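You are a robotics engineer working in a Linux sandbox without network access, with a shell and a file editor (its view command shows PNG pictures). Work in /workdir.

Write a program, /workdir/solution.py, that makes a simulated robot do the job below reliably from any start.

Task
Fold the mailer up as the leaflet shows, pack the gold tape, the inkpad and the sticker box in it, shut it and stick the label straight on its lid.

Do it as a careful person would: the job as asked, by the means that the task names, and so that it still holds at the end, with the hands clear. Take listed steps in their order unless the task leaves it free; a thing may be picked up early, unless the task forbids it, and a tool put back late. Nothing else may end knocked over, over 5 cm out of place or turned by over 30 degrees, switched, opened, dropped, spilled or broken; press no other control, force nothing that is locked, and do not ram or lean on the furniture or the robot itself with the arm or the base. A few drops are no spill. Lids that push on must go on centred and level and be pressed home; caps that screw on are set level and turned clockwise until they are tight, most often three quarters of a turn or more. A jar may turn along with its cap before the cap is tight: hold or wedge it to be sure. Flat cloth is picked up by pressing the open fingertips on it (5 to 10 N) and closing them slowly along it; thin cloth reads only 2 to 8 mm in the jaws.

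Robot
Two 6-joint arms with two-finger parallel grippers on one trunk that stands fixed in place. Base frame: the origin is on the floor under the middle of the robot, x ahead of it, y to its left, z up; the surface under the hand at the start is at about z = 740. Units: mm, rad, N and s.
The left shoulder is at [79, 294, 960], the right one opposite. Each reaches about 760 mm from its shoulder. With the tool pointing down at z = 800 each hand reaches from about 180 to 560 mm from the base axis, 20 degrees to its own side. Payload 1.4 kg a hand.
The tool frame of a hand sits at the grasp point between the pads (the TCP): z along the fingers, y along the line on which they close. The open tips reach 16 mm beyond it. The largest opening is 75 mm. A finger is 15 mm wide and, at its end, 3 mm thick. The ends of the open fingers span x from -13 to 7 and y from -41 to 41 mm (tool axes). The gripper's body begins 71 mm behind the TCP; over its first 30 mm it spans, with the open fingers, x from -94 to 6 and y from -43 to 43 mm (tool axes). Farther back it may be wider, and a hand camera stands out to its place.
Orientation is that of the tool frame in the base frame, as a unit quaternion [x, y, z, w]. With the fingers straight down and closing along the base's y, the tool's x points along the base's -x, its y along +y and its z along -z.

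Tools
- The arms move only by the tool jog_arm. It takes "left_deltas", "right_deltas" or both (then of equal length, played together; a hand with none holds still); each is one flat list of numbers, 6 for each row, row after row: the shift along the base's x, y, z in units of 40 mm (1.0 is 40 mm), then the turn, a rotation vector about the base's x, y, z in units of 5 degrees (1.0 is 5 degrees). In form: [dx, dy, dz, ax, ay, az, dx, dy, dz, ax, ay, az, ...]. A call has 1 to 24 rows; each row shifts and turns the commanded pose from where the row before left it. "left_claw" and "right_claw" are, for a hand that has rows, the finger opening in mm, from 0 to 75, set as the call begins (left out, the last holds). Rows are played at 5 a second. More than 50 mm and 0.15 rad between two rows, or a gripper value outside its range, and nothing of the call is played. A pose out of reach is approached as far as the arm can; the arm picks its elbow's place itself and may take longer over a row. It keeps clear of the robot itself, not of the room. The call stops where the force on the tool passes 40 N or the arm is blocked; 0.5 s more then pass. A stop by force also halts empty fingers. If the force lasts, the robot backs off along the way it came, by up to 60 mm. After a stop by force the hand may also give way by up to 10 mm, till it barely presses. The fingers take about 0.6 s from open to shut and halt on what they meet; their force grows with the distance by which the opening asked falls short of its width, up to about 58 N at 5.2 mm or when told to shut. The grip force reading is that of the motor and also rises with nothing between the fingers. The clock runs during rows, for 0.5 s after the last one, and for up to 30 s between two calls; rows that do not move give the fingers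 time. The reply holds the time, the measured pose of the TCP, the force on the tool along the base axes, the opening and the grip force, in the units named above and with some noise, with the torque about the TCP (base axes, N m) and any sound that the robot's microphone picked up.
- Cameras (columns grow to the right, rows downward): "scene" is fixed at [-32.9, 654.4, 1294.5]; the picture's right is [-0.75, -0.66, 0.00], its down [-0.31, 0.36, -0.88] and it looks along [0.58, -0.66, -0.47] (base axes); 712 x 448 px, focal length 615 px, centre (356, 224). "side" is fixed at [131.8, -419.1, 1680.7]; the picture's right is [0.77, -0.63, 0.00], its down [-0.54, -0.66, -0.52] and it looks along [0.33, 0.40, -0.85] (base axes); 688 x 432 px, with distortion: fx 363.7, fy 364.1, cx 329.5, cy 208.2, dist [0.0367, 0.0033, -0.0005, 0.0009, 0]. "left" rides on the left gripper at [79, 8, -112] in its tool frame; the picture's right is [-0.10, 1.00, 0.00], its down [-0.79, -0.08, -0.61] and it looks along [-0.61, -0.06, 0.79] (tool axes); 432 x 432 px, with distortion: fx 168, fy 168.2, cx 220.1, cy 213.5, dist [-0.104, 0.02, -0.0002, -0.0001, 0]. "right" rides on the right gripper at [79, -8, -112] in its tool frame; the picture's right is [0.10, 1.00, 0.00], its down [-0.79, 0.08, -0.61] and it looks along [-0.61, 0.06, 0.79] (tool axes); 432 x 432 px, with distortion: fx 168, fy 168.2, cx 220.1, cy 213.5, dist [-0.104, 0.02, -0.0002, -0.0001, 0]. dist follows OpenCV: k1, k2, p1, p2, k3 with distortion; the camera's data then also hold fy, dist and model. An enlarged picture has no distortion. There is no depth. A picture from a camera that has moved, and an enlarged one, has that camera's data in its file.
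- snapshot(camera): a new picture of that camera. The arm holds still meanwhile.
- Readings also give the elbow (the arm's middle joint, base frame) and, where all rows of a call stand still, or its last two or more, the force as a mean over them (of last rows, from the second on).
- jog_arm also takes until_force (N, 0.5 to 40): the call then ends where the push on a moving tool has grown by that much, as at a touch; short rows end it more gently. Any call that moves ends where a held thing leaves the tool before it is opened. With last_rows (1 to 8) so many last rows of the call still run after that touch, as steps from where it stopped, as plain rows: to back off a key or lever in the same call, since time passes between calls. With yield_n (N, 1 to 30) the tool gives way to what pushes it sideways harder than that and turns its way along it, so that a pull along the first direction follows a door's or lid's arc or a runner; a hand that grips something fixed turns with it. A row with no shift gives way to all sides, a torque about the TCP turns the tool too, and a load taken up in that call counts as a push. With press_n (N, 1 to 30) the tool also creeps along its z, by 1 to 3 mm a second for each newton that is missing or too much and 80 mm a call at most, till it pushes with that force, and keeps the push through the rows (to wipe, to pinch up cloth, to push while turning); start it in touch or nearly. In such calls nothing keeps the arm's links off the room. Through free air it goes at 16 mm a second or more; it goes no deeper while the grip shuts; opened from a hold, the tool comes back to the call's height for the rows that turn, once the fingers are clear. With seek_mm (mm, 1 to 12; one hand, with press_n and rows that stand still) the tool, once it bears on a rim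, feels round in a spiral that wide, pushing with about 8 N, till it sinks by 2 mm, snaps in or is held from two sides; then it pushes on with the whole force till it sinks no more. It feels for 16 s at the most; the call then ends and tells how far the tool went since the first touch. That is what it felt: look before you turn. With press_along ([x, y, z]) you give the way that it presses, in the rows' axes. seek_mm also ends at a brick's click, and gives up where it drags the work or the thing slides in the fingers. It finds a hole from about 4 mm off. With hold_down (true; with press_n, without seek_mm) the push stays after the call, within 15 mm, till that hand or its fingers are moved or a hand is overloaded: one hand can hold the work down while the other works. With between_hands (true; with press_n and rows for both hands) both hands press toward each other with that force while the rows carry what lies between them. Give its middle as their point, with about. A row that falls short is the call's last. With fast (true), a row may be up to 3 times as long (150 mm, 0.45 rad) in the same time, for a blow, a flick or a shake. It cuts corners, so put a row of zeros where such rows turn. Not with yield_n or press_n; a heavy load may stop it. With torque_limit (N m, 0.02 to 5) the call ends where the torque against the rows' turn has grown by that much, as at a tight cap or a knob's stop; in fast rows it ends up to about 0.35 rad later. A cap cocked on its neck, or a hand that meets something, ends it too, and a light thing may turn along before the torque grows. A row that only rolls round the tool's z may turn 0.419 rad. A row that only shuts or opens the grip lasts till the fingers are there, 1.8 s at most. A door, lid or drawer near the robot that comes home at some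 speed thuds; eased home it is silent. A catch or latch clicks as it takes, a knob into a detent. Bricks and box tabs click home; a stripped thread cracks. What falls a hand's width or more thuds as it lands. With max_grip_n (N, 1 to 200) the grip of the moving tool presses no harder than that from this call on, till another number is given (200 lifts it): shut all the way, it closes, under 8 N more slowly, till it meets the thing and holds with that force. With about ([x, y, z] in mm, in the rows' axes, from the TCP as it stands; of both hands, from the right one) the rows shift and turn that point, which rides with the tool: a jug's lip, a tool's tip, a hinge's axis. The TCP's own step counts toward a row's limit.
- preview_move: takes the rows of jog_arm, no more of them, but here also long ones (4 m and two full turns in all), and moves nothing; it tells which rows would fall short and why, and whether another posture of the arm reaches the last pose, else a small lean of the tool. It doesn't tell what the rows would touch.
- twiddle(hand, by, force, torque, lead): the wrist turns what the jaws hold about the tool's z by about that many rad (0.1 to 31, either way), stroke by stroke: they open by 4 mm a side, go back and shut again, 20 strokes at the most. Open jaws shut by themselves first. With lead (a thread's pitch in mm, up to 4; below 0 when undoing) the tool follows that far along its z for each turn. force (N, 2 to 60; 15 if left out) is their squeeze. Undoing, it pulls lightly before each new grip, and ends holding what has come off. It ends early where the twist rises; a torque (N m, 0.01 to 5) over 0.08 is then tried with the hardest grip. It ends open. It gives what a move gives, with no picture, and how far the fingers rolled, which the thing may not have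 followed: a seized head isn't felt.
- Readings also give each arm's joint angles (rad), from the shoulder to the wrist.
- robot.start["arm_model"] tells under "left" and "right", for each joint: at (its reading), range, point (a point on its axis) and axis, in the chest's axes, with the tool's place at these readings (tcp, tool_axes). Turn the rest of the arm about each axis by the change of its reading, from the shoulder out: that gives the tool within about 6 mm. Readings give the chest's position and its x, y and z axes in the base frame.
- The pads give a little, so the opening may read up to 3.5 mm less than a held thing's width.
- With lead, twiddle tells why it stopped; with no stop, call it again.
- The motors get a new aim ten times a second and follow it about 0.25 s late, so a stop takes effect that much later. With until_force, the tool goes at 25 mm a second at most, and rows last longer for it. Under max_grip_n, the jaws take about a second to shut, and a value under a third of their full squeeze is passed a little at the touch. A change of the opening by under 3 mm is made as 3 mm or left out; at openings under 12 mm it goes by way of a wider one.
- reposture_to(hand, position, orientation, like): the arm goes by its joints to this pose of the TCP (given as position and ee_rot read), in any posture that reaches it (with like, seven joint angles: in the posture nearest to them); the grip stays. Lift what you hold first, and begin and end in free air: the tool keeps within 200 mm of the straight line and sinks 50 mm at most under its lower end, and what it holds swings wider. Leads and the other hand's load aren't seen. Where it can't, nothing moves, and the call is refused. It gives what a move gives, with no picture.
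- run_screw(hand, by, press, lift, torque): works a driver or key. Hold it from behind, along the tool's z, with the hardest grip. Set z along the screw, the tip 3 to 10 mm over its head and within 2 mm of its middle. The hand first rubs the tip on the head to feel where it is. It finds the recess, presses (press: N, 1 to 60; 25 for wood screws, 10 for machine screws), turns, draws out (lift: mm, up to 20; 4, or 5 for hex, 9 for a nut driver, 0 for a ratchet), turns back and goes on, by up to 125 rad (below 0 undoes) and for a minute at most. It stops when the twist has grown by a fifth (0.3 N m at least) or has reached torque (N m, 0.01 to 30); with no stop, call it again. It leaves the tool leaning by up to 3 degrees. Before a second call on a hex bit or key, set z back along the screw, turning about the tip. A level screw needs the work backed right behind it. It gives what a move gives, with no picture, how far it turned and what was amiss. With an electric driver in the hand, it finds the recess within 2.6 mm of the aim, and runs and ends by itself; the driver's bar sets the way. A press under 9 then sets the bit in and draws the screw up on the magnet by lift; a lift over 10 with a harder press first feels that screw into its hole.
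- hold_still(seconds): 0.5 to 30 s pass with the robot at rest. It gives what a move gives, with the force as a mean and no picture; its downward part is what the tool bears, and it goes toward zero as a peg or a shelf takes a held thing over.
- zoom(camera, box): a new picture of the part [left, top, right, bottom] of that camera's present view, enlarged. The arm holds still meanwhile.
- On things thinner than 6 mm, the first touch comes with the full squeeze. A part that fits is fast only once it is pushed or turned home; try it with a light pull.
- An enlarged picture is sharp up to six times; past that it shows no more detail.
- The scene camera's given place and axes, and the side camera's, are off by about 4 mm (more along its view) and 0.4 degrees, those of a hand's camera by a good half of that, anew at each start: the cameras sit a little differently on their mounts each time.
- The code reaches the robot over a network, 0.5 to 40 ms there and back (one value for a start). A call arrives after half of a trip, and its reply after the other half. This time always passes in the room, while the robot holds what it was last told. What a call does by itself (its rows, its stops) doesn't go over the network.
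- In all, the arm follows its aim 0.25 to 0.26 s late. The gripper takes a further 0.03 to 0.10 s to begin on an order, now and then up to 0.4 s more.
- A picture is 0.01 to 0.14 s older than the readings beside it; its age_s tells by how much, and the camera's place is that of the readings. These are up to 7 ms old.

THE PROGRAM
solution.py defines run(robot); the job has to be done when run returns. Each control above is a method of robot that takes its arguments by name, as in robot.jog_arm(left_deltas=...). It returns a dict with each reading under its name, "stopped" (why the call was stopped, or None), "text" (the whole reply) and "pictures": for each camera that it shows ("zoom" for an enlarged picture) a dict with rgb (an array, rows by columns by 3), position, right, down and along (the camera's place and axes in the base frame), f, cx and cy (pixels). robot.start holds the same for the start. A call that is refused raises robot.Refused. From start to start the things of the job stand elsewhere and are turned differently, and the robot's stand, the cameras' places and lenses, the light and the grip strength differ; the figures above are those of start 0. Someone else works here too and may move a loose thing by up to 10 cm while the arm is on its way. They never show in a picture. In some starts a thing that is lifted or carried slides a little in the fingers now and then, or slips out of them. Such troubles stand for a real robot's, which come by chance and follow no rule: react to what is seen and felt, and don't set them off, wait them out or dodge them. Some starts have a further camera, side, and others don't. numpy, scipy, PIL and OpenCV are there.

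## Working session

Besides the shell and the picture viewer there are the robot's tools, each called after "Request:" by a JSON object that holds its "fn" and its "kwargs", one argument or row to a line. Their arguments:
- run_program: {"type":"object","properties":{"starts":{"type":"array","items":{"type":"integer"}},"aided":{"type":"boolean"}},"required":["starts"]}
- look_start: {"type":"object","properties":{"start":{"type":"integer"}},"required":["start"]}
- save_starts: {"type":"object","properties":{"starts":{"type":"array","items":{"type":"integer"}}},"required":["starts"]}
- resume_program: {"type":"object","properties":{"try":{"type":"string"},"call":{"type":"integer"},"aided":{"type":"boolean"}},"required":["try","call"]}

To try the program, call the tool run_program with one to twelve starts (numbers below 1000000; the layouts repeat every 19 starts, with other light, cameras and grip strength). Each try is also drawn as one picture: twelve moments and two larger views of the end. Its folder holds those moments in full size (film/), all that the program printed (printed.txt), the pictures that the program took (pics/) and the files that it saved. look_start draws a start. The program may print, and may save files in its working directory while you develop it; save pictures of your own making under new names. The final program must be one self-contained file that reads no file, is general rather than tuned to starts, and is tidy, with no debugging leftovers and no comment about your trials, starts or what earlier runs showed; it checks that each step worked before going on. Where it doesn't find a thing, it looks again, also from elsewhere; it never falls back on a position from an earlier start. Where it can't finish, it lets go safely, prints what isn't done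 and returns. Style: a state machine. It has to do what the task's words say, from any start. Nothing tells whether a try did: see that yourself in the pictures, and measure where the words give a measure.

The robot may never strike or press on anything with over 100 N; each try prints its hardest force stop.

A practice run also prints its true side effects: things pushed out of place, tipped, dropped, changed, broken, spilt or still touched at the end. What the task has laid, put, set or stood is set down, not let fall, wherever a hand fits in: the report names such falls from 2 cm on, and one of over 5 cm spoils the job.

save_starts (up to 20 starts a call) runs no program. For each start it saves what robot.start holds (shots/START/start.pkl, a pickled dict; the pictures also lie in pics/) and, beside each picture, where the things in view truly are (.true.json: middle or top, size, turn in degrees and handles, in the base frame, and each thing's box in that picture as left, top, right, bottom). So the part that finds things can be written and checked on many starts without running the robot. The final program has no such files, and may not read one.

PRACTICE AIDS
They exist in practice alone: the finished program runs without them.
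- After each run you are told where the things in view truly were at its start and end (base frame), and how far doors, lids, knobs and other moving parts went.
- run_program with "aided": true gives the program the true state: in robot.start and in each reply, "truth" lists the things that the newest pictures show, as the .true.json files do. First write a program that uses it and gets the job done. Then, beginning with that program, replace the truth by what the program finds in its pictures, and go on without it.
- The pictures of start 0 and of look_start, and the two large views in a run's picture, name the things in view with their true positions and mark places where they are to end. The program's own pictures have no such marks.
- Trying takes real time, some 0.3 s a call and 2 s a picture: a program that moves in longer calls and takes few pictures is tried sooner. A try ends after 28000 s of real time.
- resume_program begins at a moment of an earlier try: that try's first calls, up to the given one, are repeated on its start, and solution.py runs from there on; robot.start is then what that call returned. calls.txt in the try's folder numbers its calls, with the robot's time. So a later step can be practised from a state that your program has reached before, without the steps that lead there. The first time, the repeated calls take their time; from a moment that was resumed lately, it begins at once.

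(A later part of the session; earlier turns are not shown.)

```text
truly, at the start (base frame, mm): mailer middle [370.0, -105.0, 753.0], turned -103.0 degrees; gold tape middle [531.0, 175.0, 760.0], turned -51.0 degrees; mailer inside top [374.0, -106.0, 755.0], turned -103.0 degrees; inkpad middle [599.0, 266.0, 760.0], turned -102.0 degrees; sticker box middle [493.0, 320.0, 760.0], turned 131.0 degrees; label middle [455.0, -350.0, 827.0], turned -92.0 degrees; mailer front wall middle [295.0, -87.0, 753.0], turned to 0.0 degrees (shut 90.0, open 0.0); mailer right front ear middle [272.0, -194.0, 753.0], turned to -0.0 degrees (shut 90.0, open 0.0); mailer right outer wall middle [344.0, -218.0, 753.0], turned to 0.0 degrees (shut 90.0, open 0.0); mailer right wall top middle [337.0, -246.0, 753.0], turned to -0.0 degrees (shut 90.0, open 0.0); mailer back wall middle [445.0, -122.0, 753.0], turned to -0.0 degrees (shut 90.0, open 0.0); mailer left front ear middle [321.0, 19.0, 753.0], turned to -0.0 degrees (shut 90.0, open 0.0); blue project board middle [434.0, -60.0, 746.0], turned -92.0 degrees; mailer left outer wall middle [397.0, 9.0, 753.0], turned to 0.0 degrees (shut 90.0, open 0.0); mailer right back ear middle [419.0, -229.0, 753.0], turned to 0.0 degrees (shut 90.0, open 0.0); mailer right inner wall middle [331.0, -273.0, 753.0], turned to -0.0 degrees (shut 90.0, open 0.0)
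truly, at the end (base frame, mm): mailer middle [435.0, 82.0, 753.0], turned -94.0 degrees; gold tape middle [433.0, 66.0, 763.0], turned -115.0 degrees; mailer inside top [439.0, 81.0, 755.0], turned -94.0 degrees; inkpad middle [428.0, 21.0, 763.0], turned 175.0 degrees; sticker box middle [435.0, 126.0, 763.0], turned 86.0 degrees; label middle [431.0, 83.0, 804.0], turned -93.0 degrees; mailer right wall top middle [428.0, -6.0, 805.0], turned to 89.0 degrees (shut 90.0, open 0.0); mailer left wall top middle [442.0, 169.0, 805.0], turned to 90.2 degrees (shut 90.0, open 0.0); mailer right front ear middle [399.0, -3.0, 778.0], turned to 89.4 degrees (shut 90.0, open 0.0); mailer right outer wall middle [428.0, -9.0, 779.0], turned to 89.4 degrees (shut 90.0, open 0.0); mailer left front ear middle [412.0, 171.0, 778.0], turned to 89.4 degrees (shut 90.0, open 0.0); mailer left outer wall middle [442.0, 172.0, 779.0], turned to 89.4 degrees (shut 90.0, open 0.0); blue project board middle [434.0, -60.0, 746.0], turned -92.0 degrees; mailer right inner wall middle [429.0, -2.0, 780.0], turned to 90.2 degrees (shut 90.0, open 0.0); mailer right lid wing middle [429.0, 2.0, 784.0], turned to 88.7 degrees (shut 90.0, open 0.0); mailer left inner wall middle [441.0, 165.0, 780.0], turned to 89.0 degrees (shut 90.0, open 0.0)
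truly, parts that move: mailer front wall turns from 90 (shut) to 0 (open) degrees: 0 at the start, 0 to 141.6 on the way, 89.3 at the end; mailer right front ear turns from 90 (shut) to 0 (open) degrees: -0 at the start, -14.5 to 148.6 on the way, 89.4 at the end; mailer right outer wall turns from 90 (shut) to 0 (open) degrees: 0 at the start, 0 to 90.5 on the way, 89.4 at the end; mailer right wall top turns from 90 (shut) to 0 (open) degrees: -0 at the start, -0 to 99.5 on the way, 89 at the end; mailer back wall turns from 90 (shut) to 0 (open) degrees: -0 at the start, -0 to 148.8 on the way, 91.2 at the end; mailer left front ear turns from 90 (shut) to 0 (open) degrees: -0 at the start, -14.5 to 152.3 on the way, 89.4 at the end; mailer left outer wall turns from 90 (shut) to 0 (open) degrees: 0 at the start, 0 to 90.5 on the way, 89.4 at the end; mailer right back ear turns from 90 (shut) to 0 (open) degrees: 0 at the start, -29.6 to 138.2 on the way, 89.4 at the end

start 65: the program ran to its end; ended at 1373 s after 726 calls; force stops 0; side effects: none; picture: runs/096_start65/film.png
truly, at the start (base frame, mm): mailer middle [315.0, 128.0, 753.0], turned -90.0 degrees; gold tape middle [540.0, 476.0, 760.0], turned 146.0 degrees; mailer inside top [319.0, 128.0, 755.0], turned -90.0 degrees; inkpad middle [412.0, 494.0, 760.0], turned -84.0 degrees; sticker box middle [542.0, 311.0, 760.0], turned -161.0 degrees; label middle [420.0, -161.0, 827.0], turned -90.0 degrees; mailer right front ear middle [240.0, 18.0, 753.0], turned to -0.0 degrees (shut 90.0, open 0.0); mailer right wall top middle [315.0, -17.0, 753.0], turned to -0.0 degrees (shut 90.0, open 0.0); mailer right outer wall middle [315.0, 12.0, 753.0], turned to 0.0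 degrees (shut 90.0, open 0.0); mailer right inner wall middle [315.0, -45.0, 753.0], turned to -0.0 degrees (shut 90.0, open 0.0); mailer right back ear middle [391.0, 19.0, 753.0], turned to 0.0 degrees (shut 90.0, open 0.0); mailer front wall middle [238.0, 128.0, 753.0], turned to 0.0 degrees (shut 90.0, open 0.0); mailer back wall middle [392.0, 129.0, 753.0], turned to -0.0 degrees (shut 90.0, open 0.0); blue project board middle [388.0, 129.0, 746.0], turned -90.0 degrees; mailer left inner wall middle [314.0, 302.0, 753.0], turned to -0.0 degrees (shut 90.0, open 0.0); mailer right lid wing middle [468.0, 31.0, 753.0], turned to 0.0 degrees (shut 90.0, open 0.0)
truly, at the end (base frame, mm): mailer middle [417.0, 54.0, 753.0], turned -92.0 degrees; gold tape middle [415.0, 1.0, 763.0], turned 54.0 degrees; mailer inside top [421.0, 54.0, 755.0], turned -92.0 degrees; inkpad middle [418.0, 47.0, 763.0], turned 179.0 degrees; sticker box middle [418.0, 97.0, 763.0], turned 88.0 degrees; label middle [416.0, 55.0, 804.0], turned -92.0 degrees; mailer right wall top middle [415.0, -34.0, 804.0], turned to 90.6 degrees (shut 90.0, open 0.0); label feeder middle [475.0, -161.0, 789.0], turned -90.0 degrees; mailer left wall top middle [420.0, 142.0, 804.0], turned to 92.2 degrees (shut 90.0, open 0.0); mailer left front ear middle [390.0, 142.0, 778.0], turned to 89.4 degrees (shut 90.0, open 0.0); mailer right front ear middle [385.0, -33.0, 778.0], turned to 89.4 degrees (shut 90.0, open 0.0); mailer right outer wall middle [415.0, -37.0, 779.0], turned to 89.4 degrees (shut 90.0, open 0.0); mailer left outer wall middle [420.0, 145.0, 779.0], turned to 89.5 degrees (shut 90.0, open 0.0); mailer right inner wall middle [415.0, -30.0, 780.0], turned to 88.6 degrees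 (shut 90.0, open 0.0); mailer right lid wing middle [415.0, -26.0, 784.0], turned to 89.6 degrees (shut 90.0, open 0.0); mailer left lid wing middle [420.0, 134.0, 784.0], turned to 88.7 degrees (shut 90.0, open 0.0)
truly, parts that move: mailer right front ear turns from 90 (shut) to 0 (open) degrees: -0 at the start, -16.9 to 143 on the way, 89.4 at the end; mailer right wall top turns from 90 (shut) to 0 (open) degrees: -0 at the start, -1.5 to 99.7 on the way, 90.6 at the end; mailer right outer wall turns from 90 (shut) to 0 (open) degrees: 0 at the start, -1.5 to 90.5 on the way, 89.4 at the end; mailer right inner wall turns from 90 (shut) to 0 (open) degrees: -0 at the start, -1.5 to 108.9 on the way, 88.6 at the end; mailer right back ear turns from 90 (shut) to 0 (open) degrees: 0 at the start, -17.7 to 140.1 on the way, 89.4 at the end; mailer front wall turns from 90 (shut) to 0 (open) degrees: 0 at the start, 0 to 142.2 on the way, 89.1 at the end; mailer back wall turns from 90 (shut) to 0 (open) degrees: -0 at the start, -0 to 144.2 on the way, 91.4 at the end; mailer left inner wall turns from 90 (shut) to 0 (open) degrees: -0 at the start, -0 to 110 on the way, 87 at the end
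right wall: a move was out of reach
right ears: a move was out of reach

start 66: the program ran to its end; ended at 1435 s after 823 calls; force stops 0; side effects: none; picture: runs/096_start66/film.png
truly, at the start (base frame, mm): mailer middle [350.0, -62.0, 753.0], turned -8.0 degrees; gold tape middle [512.0, 183.0, 760.0], turned -1.0 degrees; mailer inside top [351.0, -58.0, 755.0], turned -8.0 degrees; inkpad middle [256.0, 300.0, 760.0], turned 60.0 degrees; sticker box middle [516.0, 295.0, 760.0], turned 148.0 degrees; label middle [355.0, -280.0, 827.0], turned -92.0 degrees; mailer front wall middle [339.0, -138.0, 753.0], turned to 0.0 degrees (shut 90.0, open 0.0); mailer tuck flap middle [382.0, 160.0, 753.0], turned to -0.0 degrees (shut 90.0, open 0.0); mailer left front ear middle [231.0, -121.0, 753.0], turned to -0.0 degrees (shut 90.0, open 0.0); mailer left outer wall middle [235.0, -45.0, 753.0], turned to 0.0 degrees (shut 90.0, open 0.0); mailer back wall middle [361.0, 15.0, 753.0], turned to -0.0 degrees (shut 90.0, open 0.0); blue project board middle [336.0, 11.0, 746.0], turned -92.0 degrees; mailer left wall top middle [206.0, -41.0, 753.0], turned to -0.0 degrees (shut 90.0, open 0.0); mailer left lid wing middle [275.0, 104.0, 753.0], turned to 0.0 degrees (shut 90.0, open 0.0); mailer lid middle [372.0, 89.0, 753.0], turned to -0.0 degrees (shut 90.0, open 0.0); mailer left back ear middle [252.0, 29.0, 753.0], turned to 0.0 degrees (shut 90.0, open 0.0)
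truly, at the end (base frame, mm): mailer middle [416.0, 56.0, 753.0], turned -82.0 degrees; gold tape middle [423.0, 5.0, 763.0], turned -52.0 degrees; mailer inside top [420.0, 56.0, 755.0], turned -82.0 degrees; inkpad middle [406.0, 94.0, 763.0], turned -81.0 degrees; sticker box middle [414.0, 50.0, 763.0], turned 99.0 degrees; label middle [413.0, 54.0, 804.0], turned -81.0 degrees; mailer left wall top middle [403.0, 143.0, 805.0], turned to 89.0 degrees (shut 90.0, open 0.0); mailer lid middle [417.0, 56.0, 802.0], turned to 91.4 degrees (shut 90.0, open 0.0); mailer left lid wing middle [405.0, 135.0, 784.0], turned to 88.7 degrees (shut 90.0, open 0.0); mailer left inner wall middle [404.0, 139.0, 780.0], turned to 90.2 degrees (shut 90.0, open 0.0); mailer left front ear middle [374.0, 138.0, 778.0], turned to 89.4 degrees (shut 90.0, open 0.0); mailer left outer wall middle [403.0, 146.0, 779.0], turned to 89.4 degrees (shut 90.0, open 0.0); mailer front wall middle [365.0, 48.0, 779.0], turned to 89.3 degrees (shut 90.0, open 0.0); mailer tuck flap middle [368.0, 48.0, 778.0], turned to 88.0 degrees (shut 90.0, open 0.0); mailer left back ear middle [432.0, 147.0, 777.0], turned to 89.4 degrees (shut 90.0, open 0.0); mailer back wall middle [467.0, 63.0, 779.0], turned to 91.2 degrees (shut 90.0, open 0.0)
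truly, parts that move: mailer front wall turns from 90 (shut) to 0 (open) degrees: 0 at the start, 0 to 140.7 on the way, 89.3 at the end; mailer tuck flap turns from 90 (shut) to 0 (open) degrees: -0 at the start, -0 to 130.3 on the way, 88 at the end; mailer left front ear turns from 90 (shut) to 0 (open) degrees: -0 at the start, -12.6 to 150.3 on the way, 89.4 at the end; mailer left outer wall turns from 90 (shut) to 0 (open) degrees: 0 at the start, 0 to 90.5 on the way, 89.4 at the end; mailer back wall turns from 90 (shut) to 0 (open) degrees: -0 at the start, -0 to 146.9 on the way, 91.2 at the end; mailer left wall top turns from 90 (shut) to 0 (open) degrees: -0 at the start, -0 to 97.7 on the way, 89 at the end; mailer left lid wing turns from 90 (shut) to 0 (open) degrees: 0 at the start, -1.7 to 144.9 on the way, 88.7 at the end; mailer lid turns from 90 (shut) to 0 (open) degrees: -0 at the start, -9.7 to 91.5 on the way, 91.4 at the end
stick label: a move was out of reach
IndexError: list index out of range experiment:2852 work:2686 stick_label:2598

start 67: the program ran to its end; ended at 1467 s after 771 calls; force stops 0; side effects: none; picture: runs/096_start67/film.png
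truly, at the start (base frame, mm): mailer middle [409.0, 106.0, 753.0], turned 176.0 degrees; gold tape middle [365.0, 300.0, 760.0], turned 92.0 degrees; mailer inside top [409.0, 102.0, 755.0], turned 176.0 degrees; inkpad middle [575.0, 372.0, 760.0], turned -93.0 degrees; sticker box middle [515.0, 427.0, 760.0], turned -103.0 degrees; label middle [407.0, -240.0, 827.0], turned -92.0 degrees; label feeder middle [462.0, -242.0, 789.0], turned -92.0 degrees; letter b peg middle [528.0, -513.0, 764.0], turned -180.0 degrees; letter o peg middle [528.0, -555.0, 764.0], turned -90.0 degrees; mailer tuck flap middle [392.0, -117.0, 753.0], turned to -0.0 degrees (shut 90.0, open 0.0); letter e peg middle [570.0, -492.0, 764.0], turned 0.0 degrees; letter v peg middle [570.0, -534.0, 764.0], turned 0.0 degrees; letter m peg middle [528.0, -597.0, 764.0], turned -90.0 degrees; letter peg holder middle [570.0, -555.0, 749.0], turned -90.0 degrees; letter c peg middle [570.0, -576.0, 764.0], turned -90.0 degrees; letter r peg middle [612.0, -513.0, 764.0], turned -90.0 degrees
truly, at the end (base frame, mm): mailer middle [410.0, 26.0, 753.0], turned -93.0 degrees; gold tape middle [405.0, -30.0, 763.0], turned 13.0 degrees; mailer inside top [414.0, 26.0, 755.0], turned -93.0 degrees; inkpad middle [407.0, 16.0, 763.0], turned 176.0 degrees; sticker box middle [411.0, 59.0, 763.0], turned 177.0 degrees; label middle [405.0, 26.0, 804.0], turned -94.0 degrees; mailer left wall top middle [415.0, 114.0, 804.0], turned to 94.0 degrees (shut 90.0, open 0.0); mailer right wall top middle [405.0, -62.0, 805.0], turned to 86.7 degrees (shut 90.0, open 0.0); mailer left front ear middle [386.0, 115.0, 778.0], turned to 89.4 degrees (shut 90.0, open 0.0); mailer right front ear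 middle [376.0, -60.0, 778.0], turned to 89.4 degrees (shut 90.0, open 0.0); mailer left outer wall middle [415.0, 117.0, 779.0], turned to 89.5 degrees (shut 90.0, open 0.0); mailer right outer wall middle [405.0, -65.0, 779.0], turned to 89.4 degrees (shut 90.0, open 0.0); mailer left lid wing middle [415.0, 106.0, 784.0], turned to 88.7 degrees (shut 90.0, open 0.0); mailer left inner wall middle [415.0, 110.0, 779.0], turned to 85.2 degrees (shut 90.0, open 0.0); label feeder middle [461.0, -242.0, 789.0], turned -92.0 degrees; mailer right inner wall middle [405.0, -58.0, 780.0], turned to 92.5 degrees (shut 90.0, open 0.0)
truly, parts that move: mailer tuck flap turns from 90 (shut) to 0 (open) degrees: -0 at the start, -0.4 to 116.2 on the way, 88 at the end; mailer right lid wing turns from 90 (shut) to 0 (open) degrees: 0 at the start, -0.5 to 148.4 on the way, 88.8 at the end; mailer lid turns from 90 (shut) to 0 (open) degrees: -0 at the start, -9.3 to 91.5 on the way, 91.5 at the end; mailer right back ear turns from 90 (shut) to 0 (open) degrees: 0 at the start, -20.5 to 143.5 on the way, 89.4 at the end; mailer back wall turns from 90 (shut) to 0 (open) degrees: -0 at the start, -0 to 145.3 on the way, 91.2 at the end; mailer left lid wing turns from 90 (shut) to 0 (open) degrees: 0 at the start, -1.6 to 140.3 on the way, 88.7 at the end; mailer right outer wall turns from 90 (shut) to 0 (open) degrees: 0 at the start, -0.3 to 90.5 on the way, 89.4 at the end; mailer right wall top turns from 90 (shut) to 0 (open) degrees: -0 at the start, -1 to 99.7 on the way, 86.7 at the end

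start 68: the program ran to its end; ended at 1223 s after 665 calls; force stops 0; side effects: none; picture: runs/096_start68/film.png
truly, at the start (base frame, mm): mailer middle [323.0, -12.0, 753.0], turned -87.0 degrees; gold tape middle [335.0, 349.0, 760.0], turned 71.0 degrees; mailer inside top [327.0, -12.0, 755.0], turned -87.0 degrees; inkpad middle [561.0, 263.0, 760.0], turned -34.0 degrees; sticker box middle [480.0, 362.0, 760.0], turned 172.0 degrees; label middle [444.0, -295.0, 827.0], turned -87.0 degrees; mailer front wall middle [247.0, -16.0, 753.0], turned to 0.0 degrees (shut 90.0, open 0.0); mailer right front ear middle [254.0, -126.0, 753.0], turned to -0.0 degrees (shut 90.0, open 0.0); mailer right outer wall middle [330.0, -128.0, 753.0], turned to 0.0 degrees (shut 90.0, open 0.0); mailer right wall top middle [332.0, -157.0, 753.0], turned to -0.0 degrees (shut 90.0, open 0.0); mailer back wall middle [400.0, -7.0, 753.0], turned to -0.0 degrees (shut 90.0, open 0.0); blue project board middle [396.0, -8.0, 746.0], turned -87.0 degrees; mailer left front ear middle [241.0, 93.0, 753.0], turned to -0.0 degrees (shut 90.0, open 0.0); mailer right inner wall middle [333.0, -185.0, 753.0], turned to -0.0 degrees (shut 90.0, open 0.0); mailer right back ear middle [405.0, -117.0, 753.0], turned to 0.0 degrees (shut 90.0, open 0.0); mailer left outer wall middle [317.0, 104.0, 753.0], turned to 0.0 degrees (shut 90.0, open 0.0)
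truly, at the end (base frame, mm): mailer middle [434.0, 84.0, 753.0], turned -94.0 degrees; gold tape middle [426.0, 28.0, 763.0], turned -15.0 degrees; mailer inside top [438.0, 84.0, 755.0], turned -94.0 degrees; inkpad middle [431.0, 75.0, 763.0], turned -93.0 degrees; sticker box middle [435.0, 124.0, 763.0], turned 87.0 degrees; label middle [429.0, 84.0, 804.0], turned -93.0 degrees; mailer right wall top middle [428.0, -3.0, 805.0], turned to 90.3 degrees (shut 90.0, open 0.0); mailer left wall top middle [439.0, 172.0, 804.0], turned to 90.7 degrees (shut 90.0, open 0.0); mailer right front ear middle [398.0, -1.0, 778.0], turned to 89.4 degrees (shut 90.0, open 0.0); mailer right outer wall middle [428.0, -6.0, 779.0], turned to 89.4 degrees (shut 90.0, open 0.0); mailer left front ear middle [410.0, 174.0, 778.0], turned to 89.4 degrees (shut 90.0, open 0.0); mailer right inner wall middle [428.0, 1.0, 780.0], turned to 88.9 degrees (shut 90.0, open 0.0); mailer left outer wall middle [440.0, 175.0, 779.0], turned to 89.4 degrees (shut 90.0, open 0.0); mailer right lid wing middle [429.0, 5.0, 784.0], turned to 91.4 degrees (shut 90.0, open 0.0); mailer left inner wall middle [439.0, 168.0, 780.0], turned to 88.5 degrees (shut 90.0, open 0.0); mailer left lid wing middle [439.0, 164.0, 784.0], turned to 89.3 degrees (shut 90.0, open 0.0)
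truly, parts that move: mailer front wall turns from 90 (shut) to 0 (open) degrees: 0 at the start, 0 to 141.4 on the way, 89.3 at the end; mailer right front ear turns from 90 (shut) to 0 (open) degrees: -0 at the start, -14.1 to 149.3 on the way, 89.4 at the end; mailer right outer wall turns from 90 (shut) to 0 (open) degrees: 0 at the start, -0.2 to 90.5 on the way, 89.4 at the end; mailer right wall top turns from 90 (shut) to 0 (open) degrees: -0 at the start, -0 to 99 on the way, 90.3 at the end; mailer back wall turns from 90 (shut) to 0 (open) degrees: -0 at the start, -0 to 148.3 on the way, 91.2 at the end; mailer left front ear turns from 90 (shut) to 0 (open) degrees: -0 at the start, -14.1 to 151.8 on the way, 89.4 at the end; mailer right inner wall turns from 90 (shut) to 0 (open) degrees: -0 at the start, -0 to 110.7 on the way, 88.9 at the end; mailer right back ear turns from 90 (shut) to 0 (open) degrees: 0 at the start, -27.9 to 141.1 on the way, 89.4 at the end

start 70: the program ran to its end; ended at 881 s after 496 calls; force stops 0; side effects: none; picture: runs/096_start70/film.png
truly, at the start (base frame, mm): mailer middle [470.0, 29.0, 753.0], turned -89.0 degrees; gold tape middle [732.0, 160.0, 758.0], turned 5.0 degrees; mailer inside top [474.0, 29.0, 755.0], turned -89.0 degrees; inkpad middle [580.0, 321.0, 760.0], turned 25.0 degrees; sticker box middle [504.0, 361.0, 760.0], turned -125.0 degrees; label middle [578.0, -259.0, 827.0], turned -89.0 degrees; mailer right front ear middle [396.0, -82.0, 753.0], turned to -0.0 degrees (shut 90.0, open 0.0); mailer front wall middle [393.0, 28.0, 753.0], turned to 0.0 degrees (shut 90.0, open 0.0); mailer right outer wall middle [472.0, -87.0, 753.0], turned to 0.0 degrees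 (shut 90.0, open 0.0); mailer right wall top middle [472.0, -116.0, 753.0], turned to -0.0 degrees (shut 90.0, open 0.0); mailer right inner wall middle [472.0, -144.0, 753.0], turned to -0.0 degrees (shut 90.0, open 0.0); mailer left front ear middle [393.0, 138.0, 753.0], turned to -0.0 degrees (shut 90.0, open 0.0); mailer right back ear middle [547.0, -79.0, 753.0], turned to 0.0 degrees (shut 90.0, open 0.0); mailer left outer wall middle [468.0, 146.0, 753.0], turned to 0.0 degrees (shut 90.0, open 0.0); mailer back wall middle [547.0, 30.0, 753.0], turned to -0.0 degrees (shut 90.0, open 0.0); blue project board middle [543.0, 30.0, 746.0], turned -89.0 degrees
truly, at the end (base frame, mm): mailer middle [484.0, 19.0, 753.0], turned -51.0 degrees; gold tape middle [748.0, 154.0, 748.0], turned -4.0 degrees; mailer inside top [487.0, 22.0, 755.0], turned -51.0 degrees; inkpad middle [580.0, 321.0, 760.0], turned 25.0 degrees; sticker box middle [504.0, 361.0, 760.0], turned -125.0 degrees; label middle [578.0, -259.0, 827.0], turned -89.0 degrees; mailer left lid wing middle [462.0, 128.0, 855.0], turned to 1.4 degrees (shut 90.0, open 0.0); label feeder middle [633.0, -259.0, 789.0], turned -89.0 degrees; mailer left wall top middle [428.0, 88.0, 805.0], turned to 89.2 degrees (shut 90.0, open 0.0); mailer left front ear middle [406.0, 69.0, 777.0], turned to 89.4 degrees (shut 90.0, open 0.0); mailer left outer wall middle [426.0, 90.0, 779.0], turned to 89.4 degrees (shut 90.0, open 0.0); mailer left inner wall middle [431.0, 85.0, 780.0], turned to 90.0 degrees (shut 90.0, open 0.0); mailer right front ear middle [516.0, -67.0, 777.0], turned to 89.4 degrees (shut 90.0, open 0.0); mailer right wall top middle [539.0, -49.0, 805.0], turned to 88.9 degrees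 (shut 90.0, open 0.0); mailer left back ear middle [451.0, 106.0, 778.0], turned to 89.4 degrees (shut 90.0, open 0.0); mailer right outer wall middle [541.0, -51.0, 779.0], turned to 89.4 degrees (shut 90.0, open 0.0)
truly, parts that move: mailer right front ear turns from 90 (shut) to 0 (open) degrees: -0 at the start, -12.8 to 149 on the way, 89.4 at the end; mailer front wall turns from 90 (shut) to 0 (open) degrees: 0 at the start, 0 to 140.7 on the way, 90.4 at the end; mailer right outer wall turns from 90 (shut) to 0 (open) degrees: 0 at the start, -0.2 to 90.5 on the way, 89.4 at the end; mailer right wall top turns from 90 (shut) to 0 (open) degrees: -0 at the start, -0 to 99.6 on the way, 88.9 at the end; mailer right inner wall turns from 90 (shut) to 0 (open) degrees: -0 at the start, -0 to 106.4 on the way, 90.3 at the end; mailer left front ear turns from 90 (shut) to 0 (open) degrees: -0 at the start, -12.8 to 149.9 on the way, 89.4 at the end; mailer right back ear turns from 90 (shut) to 0 (open) degrees: 0 at the start, -31.5 to 138.2 on the way, 89.4 at the end; mailer left outer wall turns from 90 (shut) to 0 (open) degrees: 0 at the start, 0 to 90.5 on the way, 89.4 at the end
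first good: the gold tape has slipped out of the fingers
first good: the gold tape has slipped out of the fingers
first good: the gold tape has slipped out of the fingers
first good: the gold tape has slipped out of the fingers
Not done: first good, second good, third good, left wing, right wing, place box, flap, lid, peel label, stick label

start 72: the program ran to its end; ended at 1191 s after 670 calls; force stops 0; side effects: none; picture: runs/096_start72/film.png
truly, at the start (base frame, mm): mailer middle [318.0, 72.0, 753.0], turned -90.0 degrees; gold tape middle [471.0, 294.0, 760.0], turned 102.0 degrees; mailer inside top [322.0, 72.0, 755.0], turned -90.0 degrees; inkpad middle [396.0, 290.0, 760.0], turned -26.0 degrees; sticker box middle [547.0, 406.0, 760.0], turned -28.0 degrees; label middle [421.0, -219.0, 827.0], turned -90.0 degrees; mailer right front ear middle [242.0, -38.0, 753.0], turned to -0.0 degrees (shut 90.0, open 0.0); mailer right outer wall middle [318.0, -45.0, 753.0], turned to 0.0 degrees (shut 90.0, open 0.0); mailer right wall top middle [318.0, -74.0, 753.0], turned to -0.0 degrees (shut 90.0, open 0.0); mailer front wall middle [241.0, 72.0, 753.0], turned to 0.0 degrees (shut 90.0, open 0.0); mailer right inner wall middle [318.0, -102.0, 753.0], turned to -0.0 degrees (shut 90.0, open 0.0); mailer right back ear middle [393.0, -38.0, 753.0], turned to 0.0 degrees (shut 90.0, open 0.0); mailer left inner wall middle [319.0, 245.0, 753.0], turned to -0.0 degrees (shut 90.0, open 0.0); mailer left wall top middle [319.0, 217.0, 753.0], turned to -0.0 degrees (shut 90.0, open 0.0); mailer back wall middle [395.0, 71.0, 753.0], turned to -0.0 degrees (shut 90.0, open 0.0); mailer left outer wall middle [318.0, 188.0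, 753.0], turned to 0.0 degrees (shut 90.0, open 0.0)
truly, at the end (base frame, mm): mailer middle [406.0, 27.0, 753.0], turned -92.0 degrees; gold tape middle [404.0, 68.0, 763.0], turned 29.0 degrees; inkpad middle [401.0, -32.0, 763.0], turned -92.0 degrees; sticker box middle [402.0, 19.0, 763.0], turned -92.0 degrees; label middle [405.0, 29.0, 804.0], turned -92.0 degrees; mailer left wall top middle [410.0, 114.0, 805.0], turned to 90.2 degrees (shut 90.0, open 0.0); mailer right wall top middle [403.0, -61.0, 805.0], turned to 87.0 degrees (shut 90.0, open 0.0); mailer left front ear middle [380.0, 115.0, 778.0], turned to 89.4 degrees (shut 90.0, open 0.0); mailer left outer wall middle [410.0, 118.0, 779.0], turned to 89.4 degrees (shut 90.0, open 0.0); mailer right front ear middle [373.0, -60.0, 778.0], turned to 89.4 degrees (shut 90.0, open 0.0); mailer right outer wall middle [403.0, -64.0, 779.0], turned to 89.4 degrees (shut 90.0, open 0.0); mailer left lid wing middle [410.0, 107.0, 784.0], turned to 88.7 degrees (shut 90.0, open 0.0); mailer left inner wall middle [409.0, 111.0, 780.0], turned to 89.0 degrees (shut 90.0, open 0.0); mailer right inner wall middle [403.0, -57.0, 780.0], turned to 92.2 degrees (shut 90.0, open 0.0); mailer right lid wing middle [404.0, -53.0, 784.0], turned to 89.1 degrees (shut 90.0, open 0.0); label feeder middle [477.0, -218.0, 789.0], turned -90.0 degrees
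truly, parts that move: mailer right front ear turns from 90 (shut) to 0 (open) degrees: -0 at the start, -12.6 to 143 on the way, 89.4 at the end; mailer right outer wall turns from 90 (shut) to 0 (open) degrees: 0 at the start, 0 to 90.5 on the way, 89.4 at the end; mailer right wall top turns from 90 (shut) to 0 (open) degrees: -0 at the start, -1.6 to 100 on the way, 87 at the end; mailer front wall turns from 90 (shut) to 0 (open) degrees: 0 at the start, 0 to 140.6 on the way, 89.3 at the end; mailer right inner wall turns from 90 (shut) to 0 (open) degrees: -0 at the start, -1.5 to 112.5 on the way, 92.2 at the end; mailer right back ear turns from 90 (shut) to 0 (open) degrees: 0 at the start, -20.1 to 141.8 on the way, 89.4 at the end; mailer left inner wall turns from 90 (shut) to 0 (open) degrees: -0 at the start, -0 to 109.5 on the way, 89 at the end; mailer left wall top turns from 90 (shut) to 0 (open) degrees: -0 at the start, -0 to 90.5 on the way, 90.2 at the end
right wing: the crease of the right wing stays at 76 degrees

start 73: the program ran to its end; ended at 1181 s after 653 calls; force stops 0; side effects: none; picture: runs/096_start73/film.png
truly, at the start (base frame, mm): mailer middle [422.0, 24.0, 753.0], turned -91.0 degrees; gold tape middle [677.0, 126.0, 760.0], turned 178.0 degrees; mailer inside top [426.0, 24.0, 755.0], turned -91.0 degrees; inkpad middle [628.0, 344.0, 760.0], turned 115.0 degrees; sticker box middle [613.0, 201.0, 760.0], turned 121.0 degrees; label middle [519.0, -269.0, 827.0], turned -91.0 degrees; mailer left front ear middle [349.0, 135.0, 753.0], turned to -0.0 degrees (shut 90.0, open 0.0); mailer right front ear middle [343.0, -84.0, 753.0], turned to -0.0 degrees (shut 90.0, open 0.0); mailer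 left inner wall middle [426.0, 197.0, 753.0], turned to -0.0 degrees (shut 90.0, open 0.0); mailer left wall top middle [425.0, 169.0, 753.0], turned to -0.0 degrees (shut 90.0, open 0.0); mailer left outer wall middle [425.0, 140.0, 753.0], turned to 0.0 degrees (shut 90.0, open 0.0); mailer front wall middle [345.0, 26.0, 753.0], turned to 0.0 degrees (shut 90.0, open 0.0); mailer right outer wall middle [419.0, -93.0, 753.0], turned to 0.0 degrees (shut 90.0, open 0.0); mailer right wall top middle [418.0, -122.0, 753.0], turned to -0.0 degrees (shut 90.0, open 0.0); mailer right inner wall middle [417.0, -150.0, 753.0], turned to -0.0 degrees (shut 90.0, open 0.0); mailer left back ear middle [500.0, 132.0, 753.0], turned to 0.0 degrees (shut 90.0, open 0.0)
truly, at the end (base frame, mm): mailer middle [409.0, 20.0, 753.0], turned -103.0 degrees; gold tape middle [393.0, -25.0, 763.0], turned 101.0 degrees; mailer inside top [413.0, 19.0, 755.0], turned -103.0 degrees; inkpad middle [417.0, 67.0, 763.0], turned -14.0 degrees; sticker box middle [406.0, 22.0, 763.0], turned 77.0 degrees; label middle [411.0, 19.0, 804.0], turned -104.0 degrees; mailer left wall top middle [429.0, 105.0, 805.0], turned to 89.8 degrees (shut 90.0, open 0.0); mailer right wall top middle [389.0, -66.0, 804.0], turned to 91.9 degrees (shut 90.0, open 0.0); mailer left front ear middle [400.0, 112.0, 778.0], turned to 89.4 degrees (shut 90.0, open 0.0); mailer left outer wall middle [430.0, 108.0, 779.0], turned to 89.4 degrees (shut 90.0, open 0.0); mailer right front ear middle [360.0, -59.0, 778.0], turned to 89.4 degrees (shut 90.0, open 0.0); mailer left lid wing middle [428.0, 97.0, 784.0], turned to 88.8 degrees (shut 90.0, open 0.0); mailer left inner wall middle [428.0, 101.0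, 780.0], turned to 89.4 degrees (shut 90.0, open 0.0); mailer right outer wall middle [388.0, -69.0, 779.0], turned to 89.4 degrees (shut 90.0, open 0.0); mailer right lid wing middle [391.0, -58.0, 784.0], turned to 88.7 degrees (shut 90.0, open 0.0); mailer right inner wall middle [390.0, -62.0, 780.0], turned to 87.3 degrees (shut 90.0, open 0.0)
truly, parts that move: mailer left front ear turns from 90 (shut) to 0 (open) degrees: -0 at the start, -16.1 to 149.3 on the way, 89.4 at the end; mailer right front ear turns from 90 (shut) to 0 (open) degrees: -0 at the start, -16.1 to 153.2 on the way, 89.4 at the end; mailer left inner wall turns from 90 (shut) to 0 (open) degrees: -0 at the start, -0 to 109.3 on the way, 89.4 at the end; mailer left wall top turns from 90 (shut) to 0 (open) degrees: -0 at the start, -0 to 98.9 on the way, 89.8 at the end; mailer left outer wall turns from 90 (shut) to 0 (open) degrees: 0 at the start, 0 to 90.5 on the way, 89.4 at the end; mailer front wall turns from 90 (shut) to 0 (open) degrees: 0 at the start, 0 to 142 on the way, 89.3 at the end; mailer right outer wall turns from 90 (shut) to 0 (open) degrees: 0 at the start, -0.1 to 90.5 on the way, 89.4 at the end; mailer right wall top turns from 90 (shut) to 0 (open) degrees: -0 at the start, -0 to 99.6 on the way, 91.9 at the end
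first good: the gold tape has slipped out of the fingers

start 75: the program ran to its end; ended at 1195 s after 635 calls; force stops 0; side effects: none; picture: runs/096_start75/film.png
truly, at the start (base frame, mm): mailer middle [431.0, 55.0, 753.0], turned -104.0 degrees; gold tape middle [674.0, 172.0, 760.0], turned 73.0 degrees; mailer inside top [435.0, 54.0, 755.0], turned -104.0 degrees; inkpad middle [563.0, 386.0, 760.0], turned 44.0 degrees; sticker box middle [668.0, 253.0, 760.0], turned 131.0 degrees; label middle [524.0, -233.0, 827.0], turned -90.0 degrees; mailer left front ear middle [385.0, 180.0, 753.0], turned to -0.0 degrees (shut 90.0, open 0.0); mailer right front ear middle [331.0, -32.0, 753.0], turned to -0.0 degrees (shut 90.0, open 0.0); mailer left inner wall middle [475.0, 223.0, 753.0], turned to -0.0 degrees (shut 90.0, open 0.0); mailer left wall top middle [468.0, 196.0, 753.0], turned to -0.0 degrees (shut 90.0, open 0.0); mailer left outer wall middle [460.0, 168.0, 753.0], turned to 0.0 degrees (shut 90.0, open 0.0); mailer right inner wall middle [388.0, -113.0, 753.0], turned to -0.0 degrees (shut 90.0, open 0.0); mailer right wall top middle [395.0, -86.0, 753.0], turned to -0.0 degrees (shut 90.0, open 0.0); mailer right outer wall middle [402.0, -58.0, 753.0], turned to 0.0 degrees (shut 90.0, open 0.0); mailer front wall middle [357.0, 74.0, 753.0], turned to 0.0 degrees (shut 90.0, open 0.0); mailer left back ear middle [532.0, 142.0, 753.0], turned to 0.0 degrees (shut 90.0, open 0.0)
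truly, at the end (base frame, mm): mailer middle [366.0, 91.0, 754.0], turned -104.0 degrees; gold tape middle [336.0, 95.0, 763.0], turned -9.0 degrees; mailer inside top [370.0, 90.0, 755.0], turned -104.0 degrees; inkpad middle [346.0, 145.0, 763.0], turned -14.0 degrees; sticker box middle [326.0, 47.0, 763.0], turned 76.0 degrees; label middle [524.0, -233.0, 827.0], turned -90.0 degrees; mailer left lid wing middle [392.0, 169.0, 835.0], turned to 83.8 degrees (shut 90.0, open 0.0); mailer right lid wing middle [352.0, 12.0, 835.0], turned to 87.9 degrees (shut 90.0, open 0.0); mailer left wall top middle [387.0, 176.0, 804.0], turned to 94.9 degrees (shut 90.0, open 0.0); mailer right wall top middle [345.0, 6.0, 804.0], turned to 91.2 degrees (shut 90.0, open 0.0); mailer left front ear middle [359.0, 183.0, 777.0], turned to 89.4 degrees (shut 90.0, open 0.0); mailer left outer wall middle [388.0, 179.0, 779.0], turned to 89.5 degrees (shut 90.0, open 0.0); mailer right front ear middle [317.0, 13.0, 777.0], turned to 89.4 degrees (shut 90.0, open 0.0); mailer right outer wall middle [344.0, 3.0, 779.0], turned to 89.5 degrees (shut 90.0, open 0.0); mailer left inner wall middle [387.0, 173.0, 779.0], turned to 84.2 degrees (shut 90.0, open 0.0); mailer right inner wall middle [346.0, 10.0, 780.0], turned to 88.0 degrees (shut 90.0, open 0.0)
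truly, parts that move: mailer left front ear turns from 90 (shut) to 0 (open) degrees: -0 at the start, -14.8 to 147.4 on the way, 89.4 at the end; mailer right front ear turns from 90 (shut) to 0 (open) degrees: -0 at the start, -14.8 to 152.4 on the way, 89.4 at the end; mailer left inner wall turns from 90 (shut) to 0 (open) degrees: -0 at the start, -0 to 110.6 on the way, 84.2 at the end; mailer left wall top turns from 90 (shut) to 0 (open) degrees: -0 at the start, -0 to 99 on the way, 94.9 at the end; mailer left outer wall turns from 90 (shut) to 0 (open) degrees: 0 at the start, 0 to 90.5 on the way, 89.5 at the end; mailer right inner wall turns from 90 (shut) to 0 (open) degrees: -0 at the start, -0 to 110.8 on the way, 88 at the end; mailer right wall top turns from 90 (shut) to 0 (open) degrees: -0 at the start, -0 to 99.9 on the way, 91.2 at the end; mailer right outer wall turns from 90 (shut) to 0 (open) degrees: 0 at the start, -0.5 to 90.5 on the way, 89.5 at the end
first good: the sticker box is not in the box
lid: the crease of the lid stays at 80 degrees
place box: the left hand has no room for this
place box: the left hand has no room for this
place box: the left hand has no room for this
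place box: the left hand has no room for this
Not done: place box, flap, lid, peel label, stick label
```

```bash
cd /workdir && ls src tools exp | head -100 && wc src/*.py && ls runs | tail -20
```

```text
exp:
an1.py
an10.py
an2.py
an3.py
an4.py
an5.py
an6.py
an7.py
an8.py
an9.py
body.py
body2.py
body3.py
cal.py
col.py
common.py
e1.py
e2.py
e3.py
e30.py
e31.py
feas.py
fig.py
fing.py
goods.py
goods2.py
kin.py
prev.py
prim.py
rect.py
tape.py
vis0.py

src:
a_base.py
b_arm.py
c_card.py
d_sight.py
dev.py
e_room.py
f_skill.py
g_bench.py
h_job.py
i_finish.py
j_main.py

tools:
at.py
build.py
dry.py
drys.sh
ed.py
env.py
final.py
geo.py
last.sh
lay.py
lay2.py
mont.py
ov.py
pics.sh
stance.py
   146    602   4303 src/a_base.py
   338   2250  18187 src/b_arm.py
   106    666   5115 src/c_card.py
   437   3057  24936 src/d_sight.py
    74    387   3200 src/dev.py
   270   1722  14576 src/e_room.py
   252   1648  13700 src/f_skill.py
   198   1556  12289 src/g_bench.py
   447   2476  22718 src/h_job.py
   430   2545  22642 src/i_finish.py
    76    380   4256 src/j_main.py
  2774  17289 145922 total
094_start47
094_start48
094_start49
094_start50
094_start51
094_start53
094_start55
095_start42
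096_start58
096_start61
096_start62
096_start64
096_start65
096_start66
096_start67
096_start68
096_start70
096_start72
096_start73
096_start75
```

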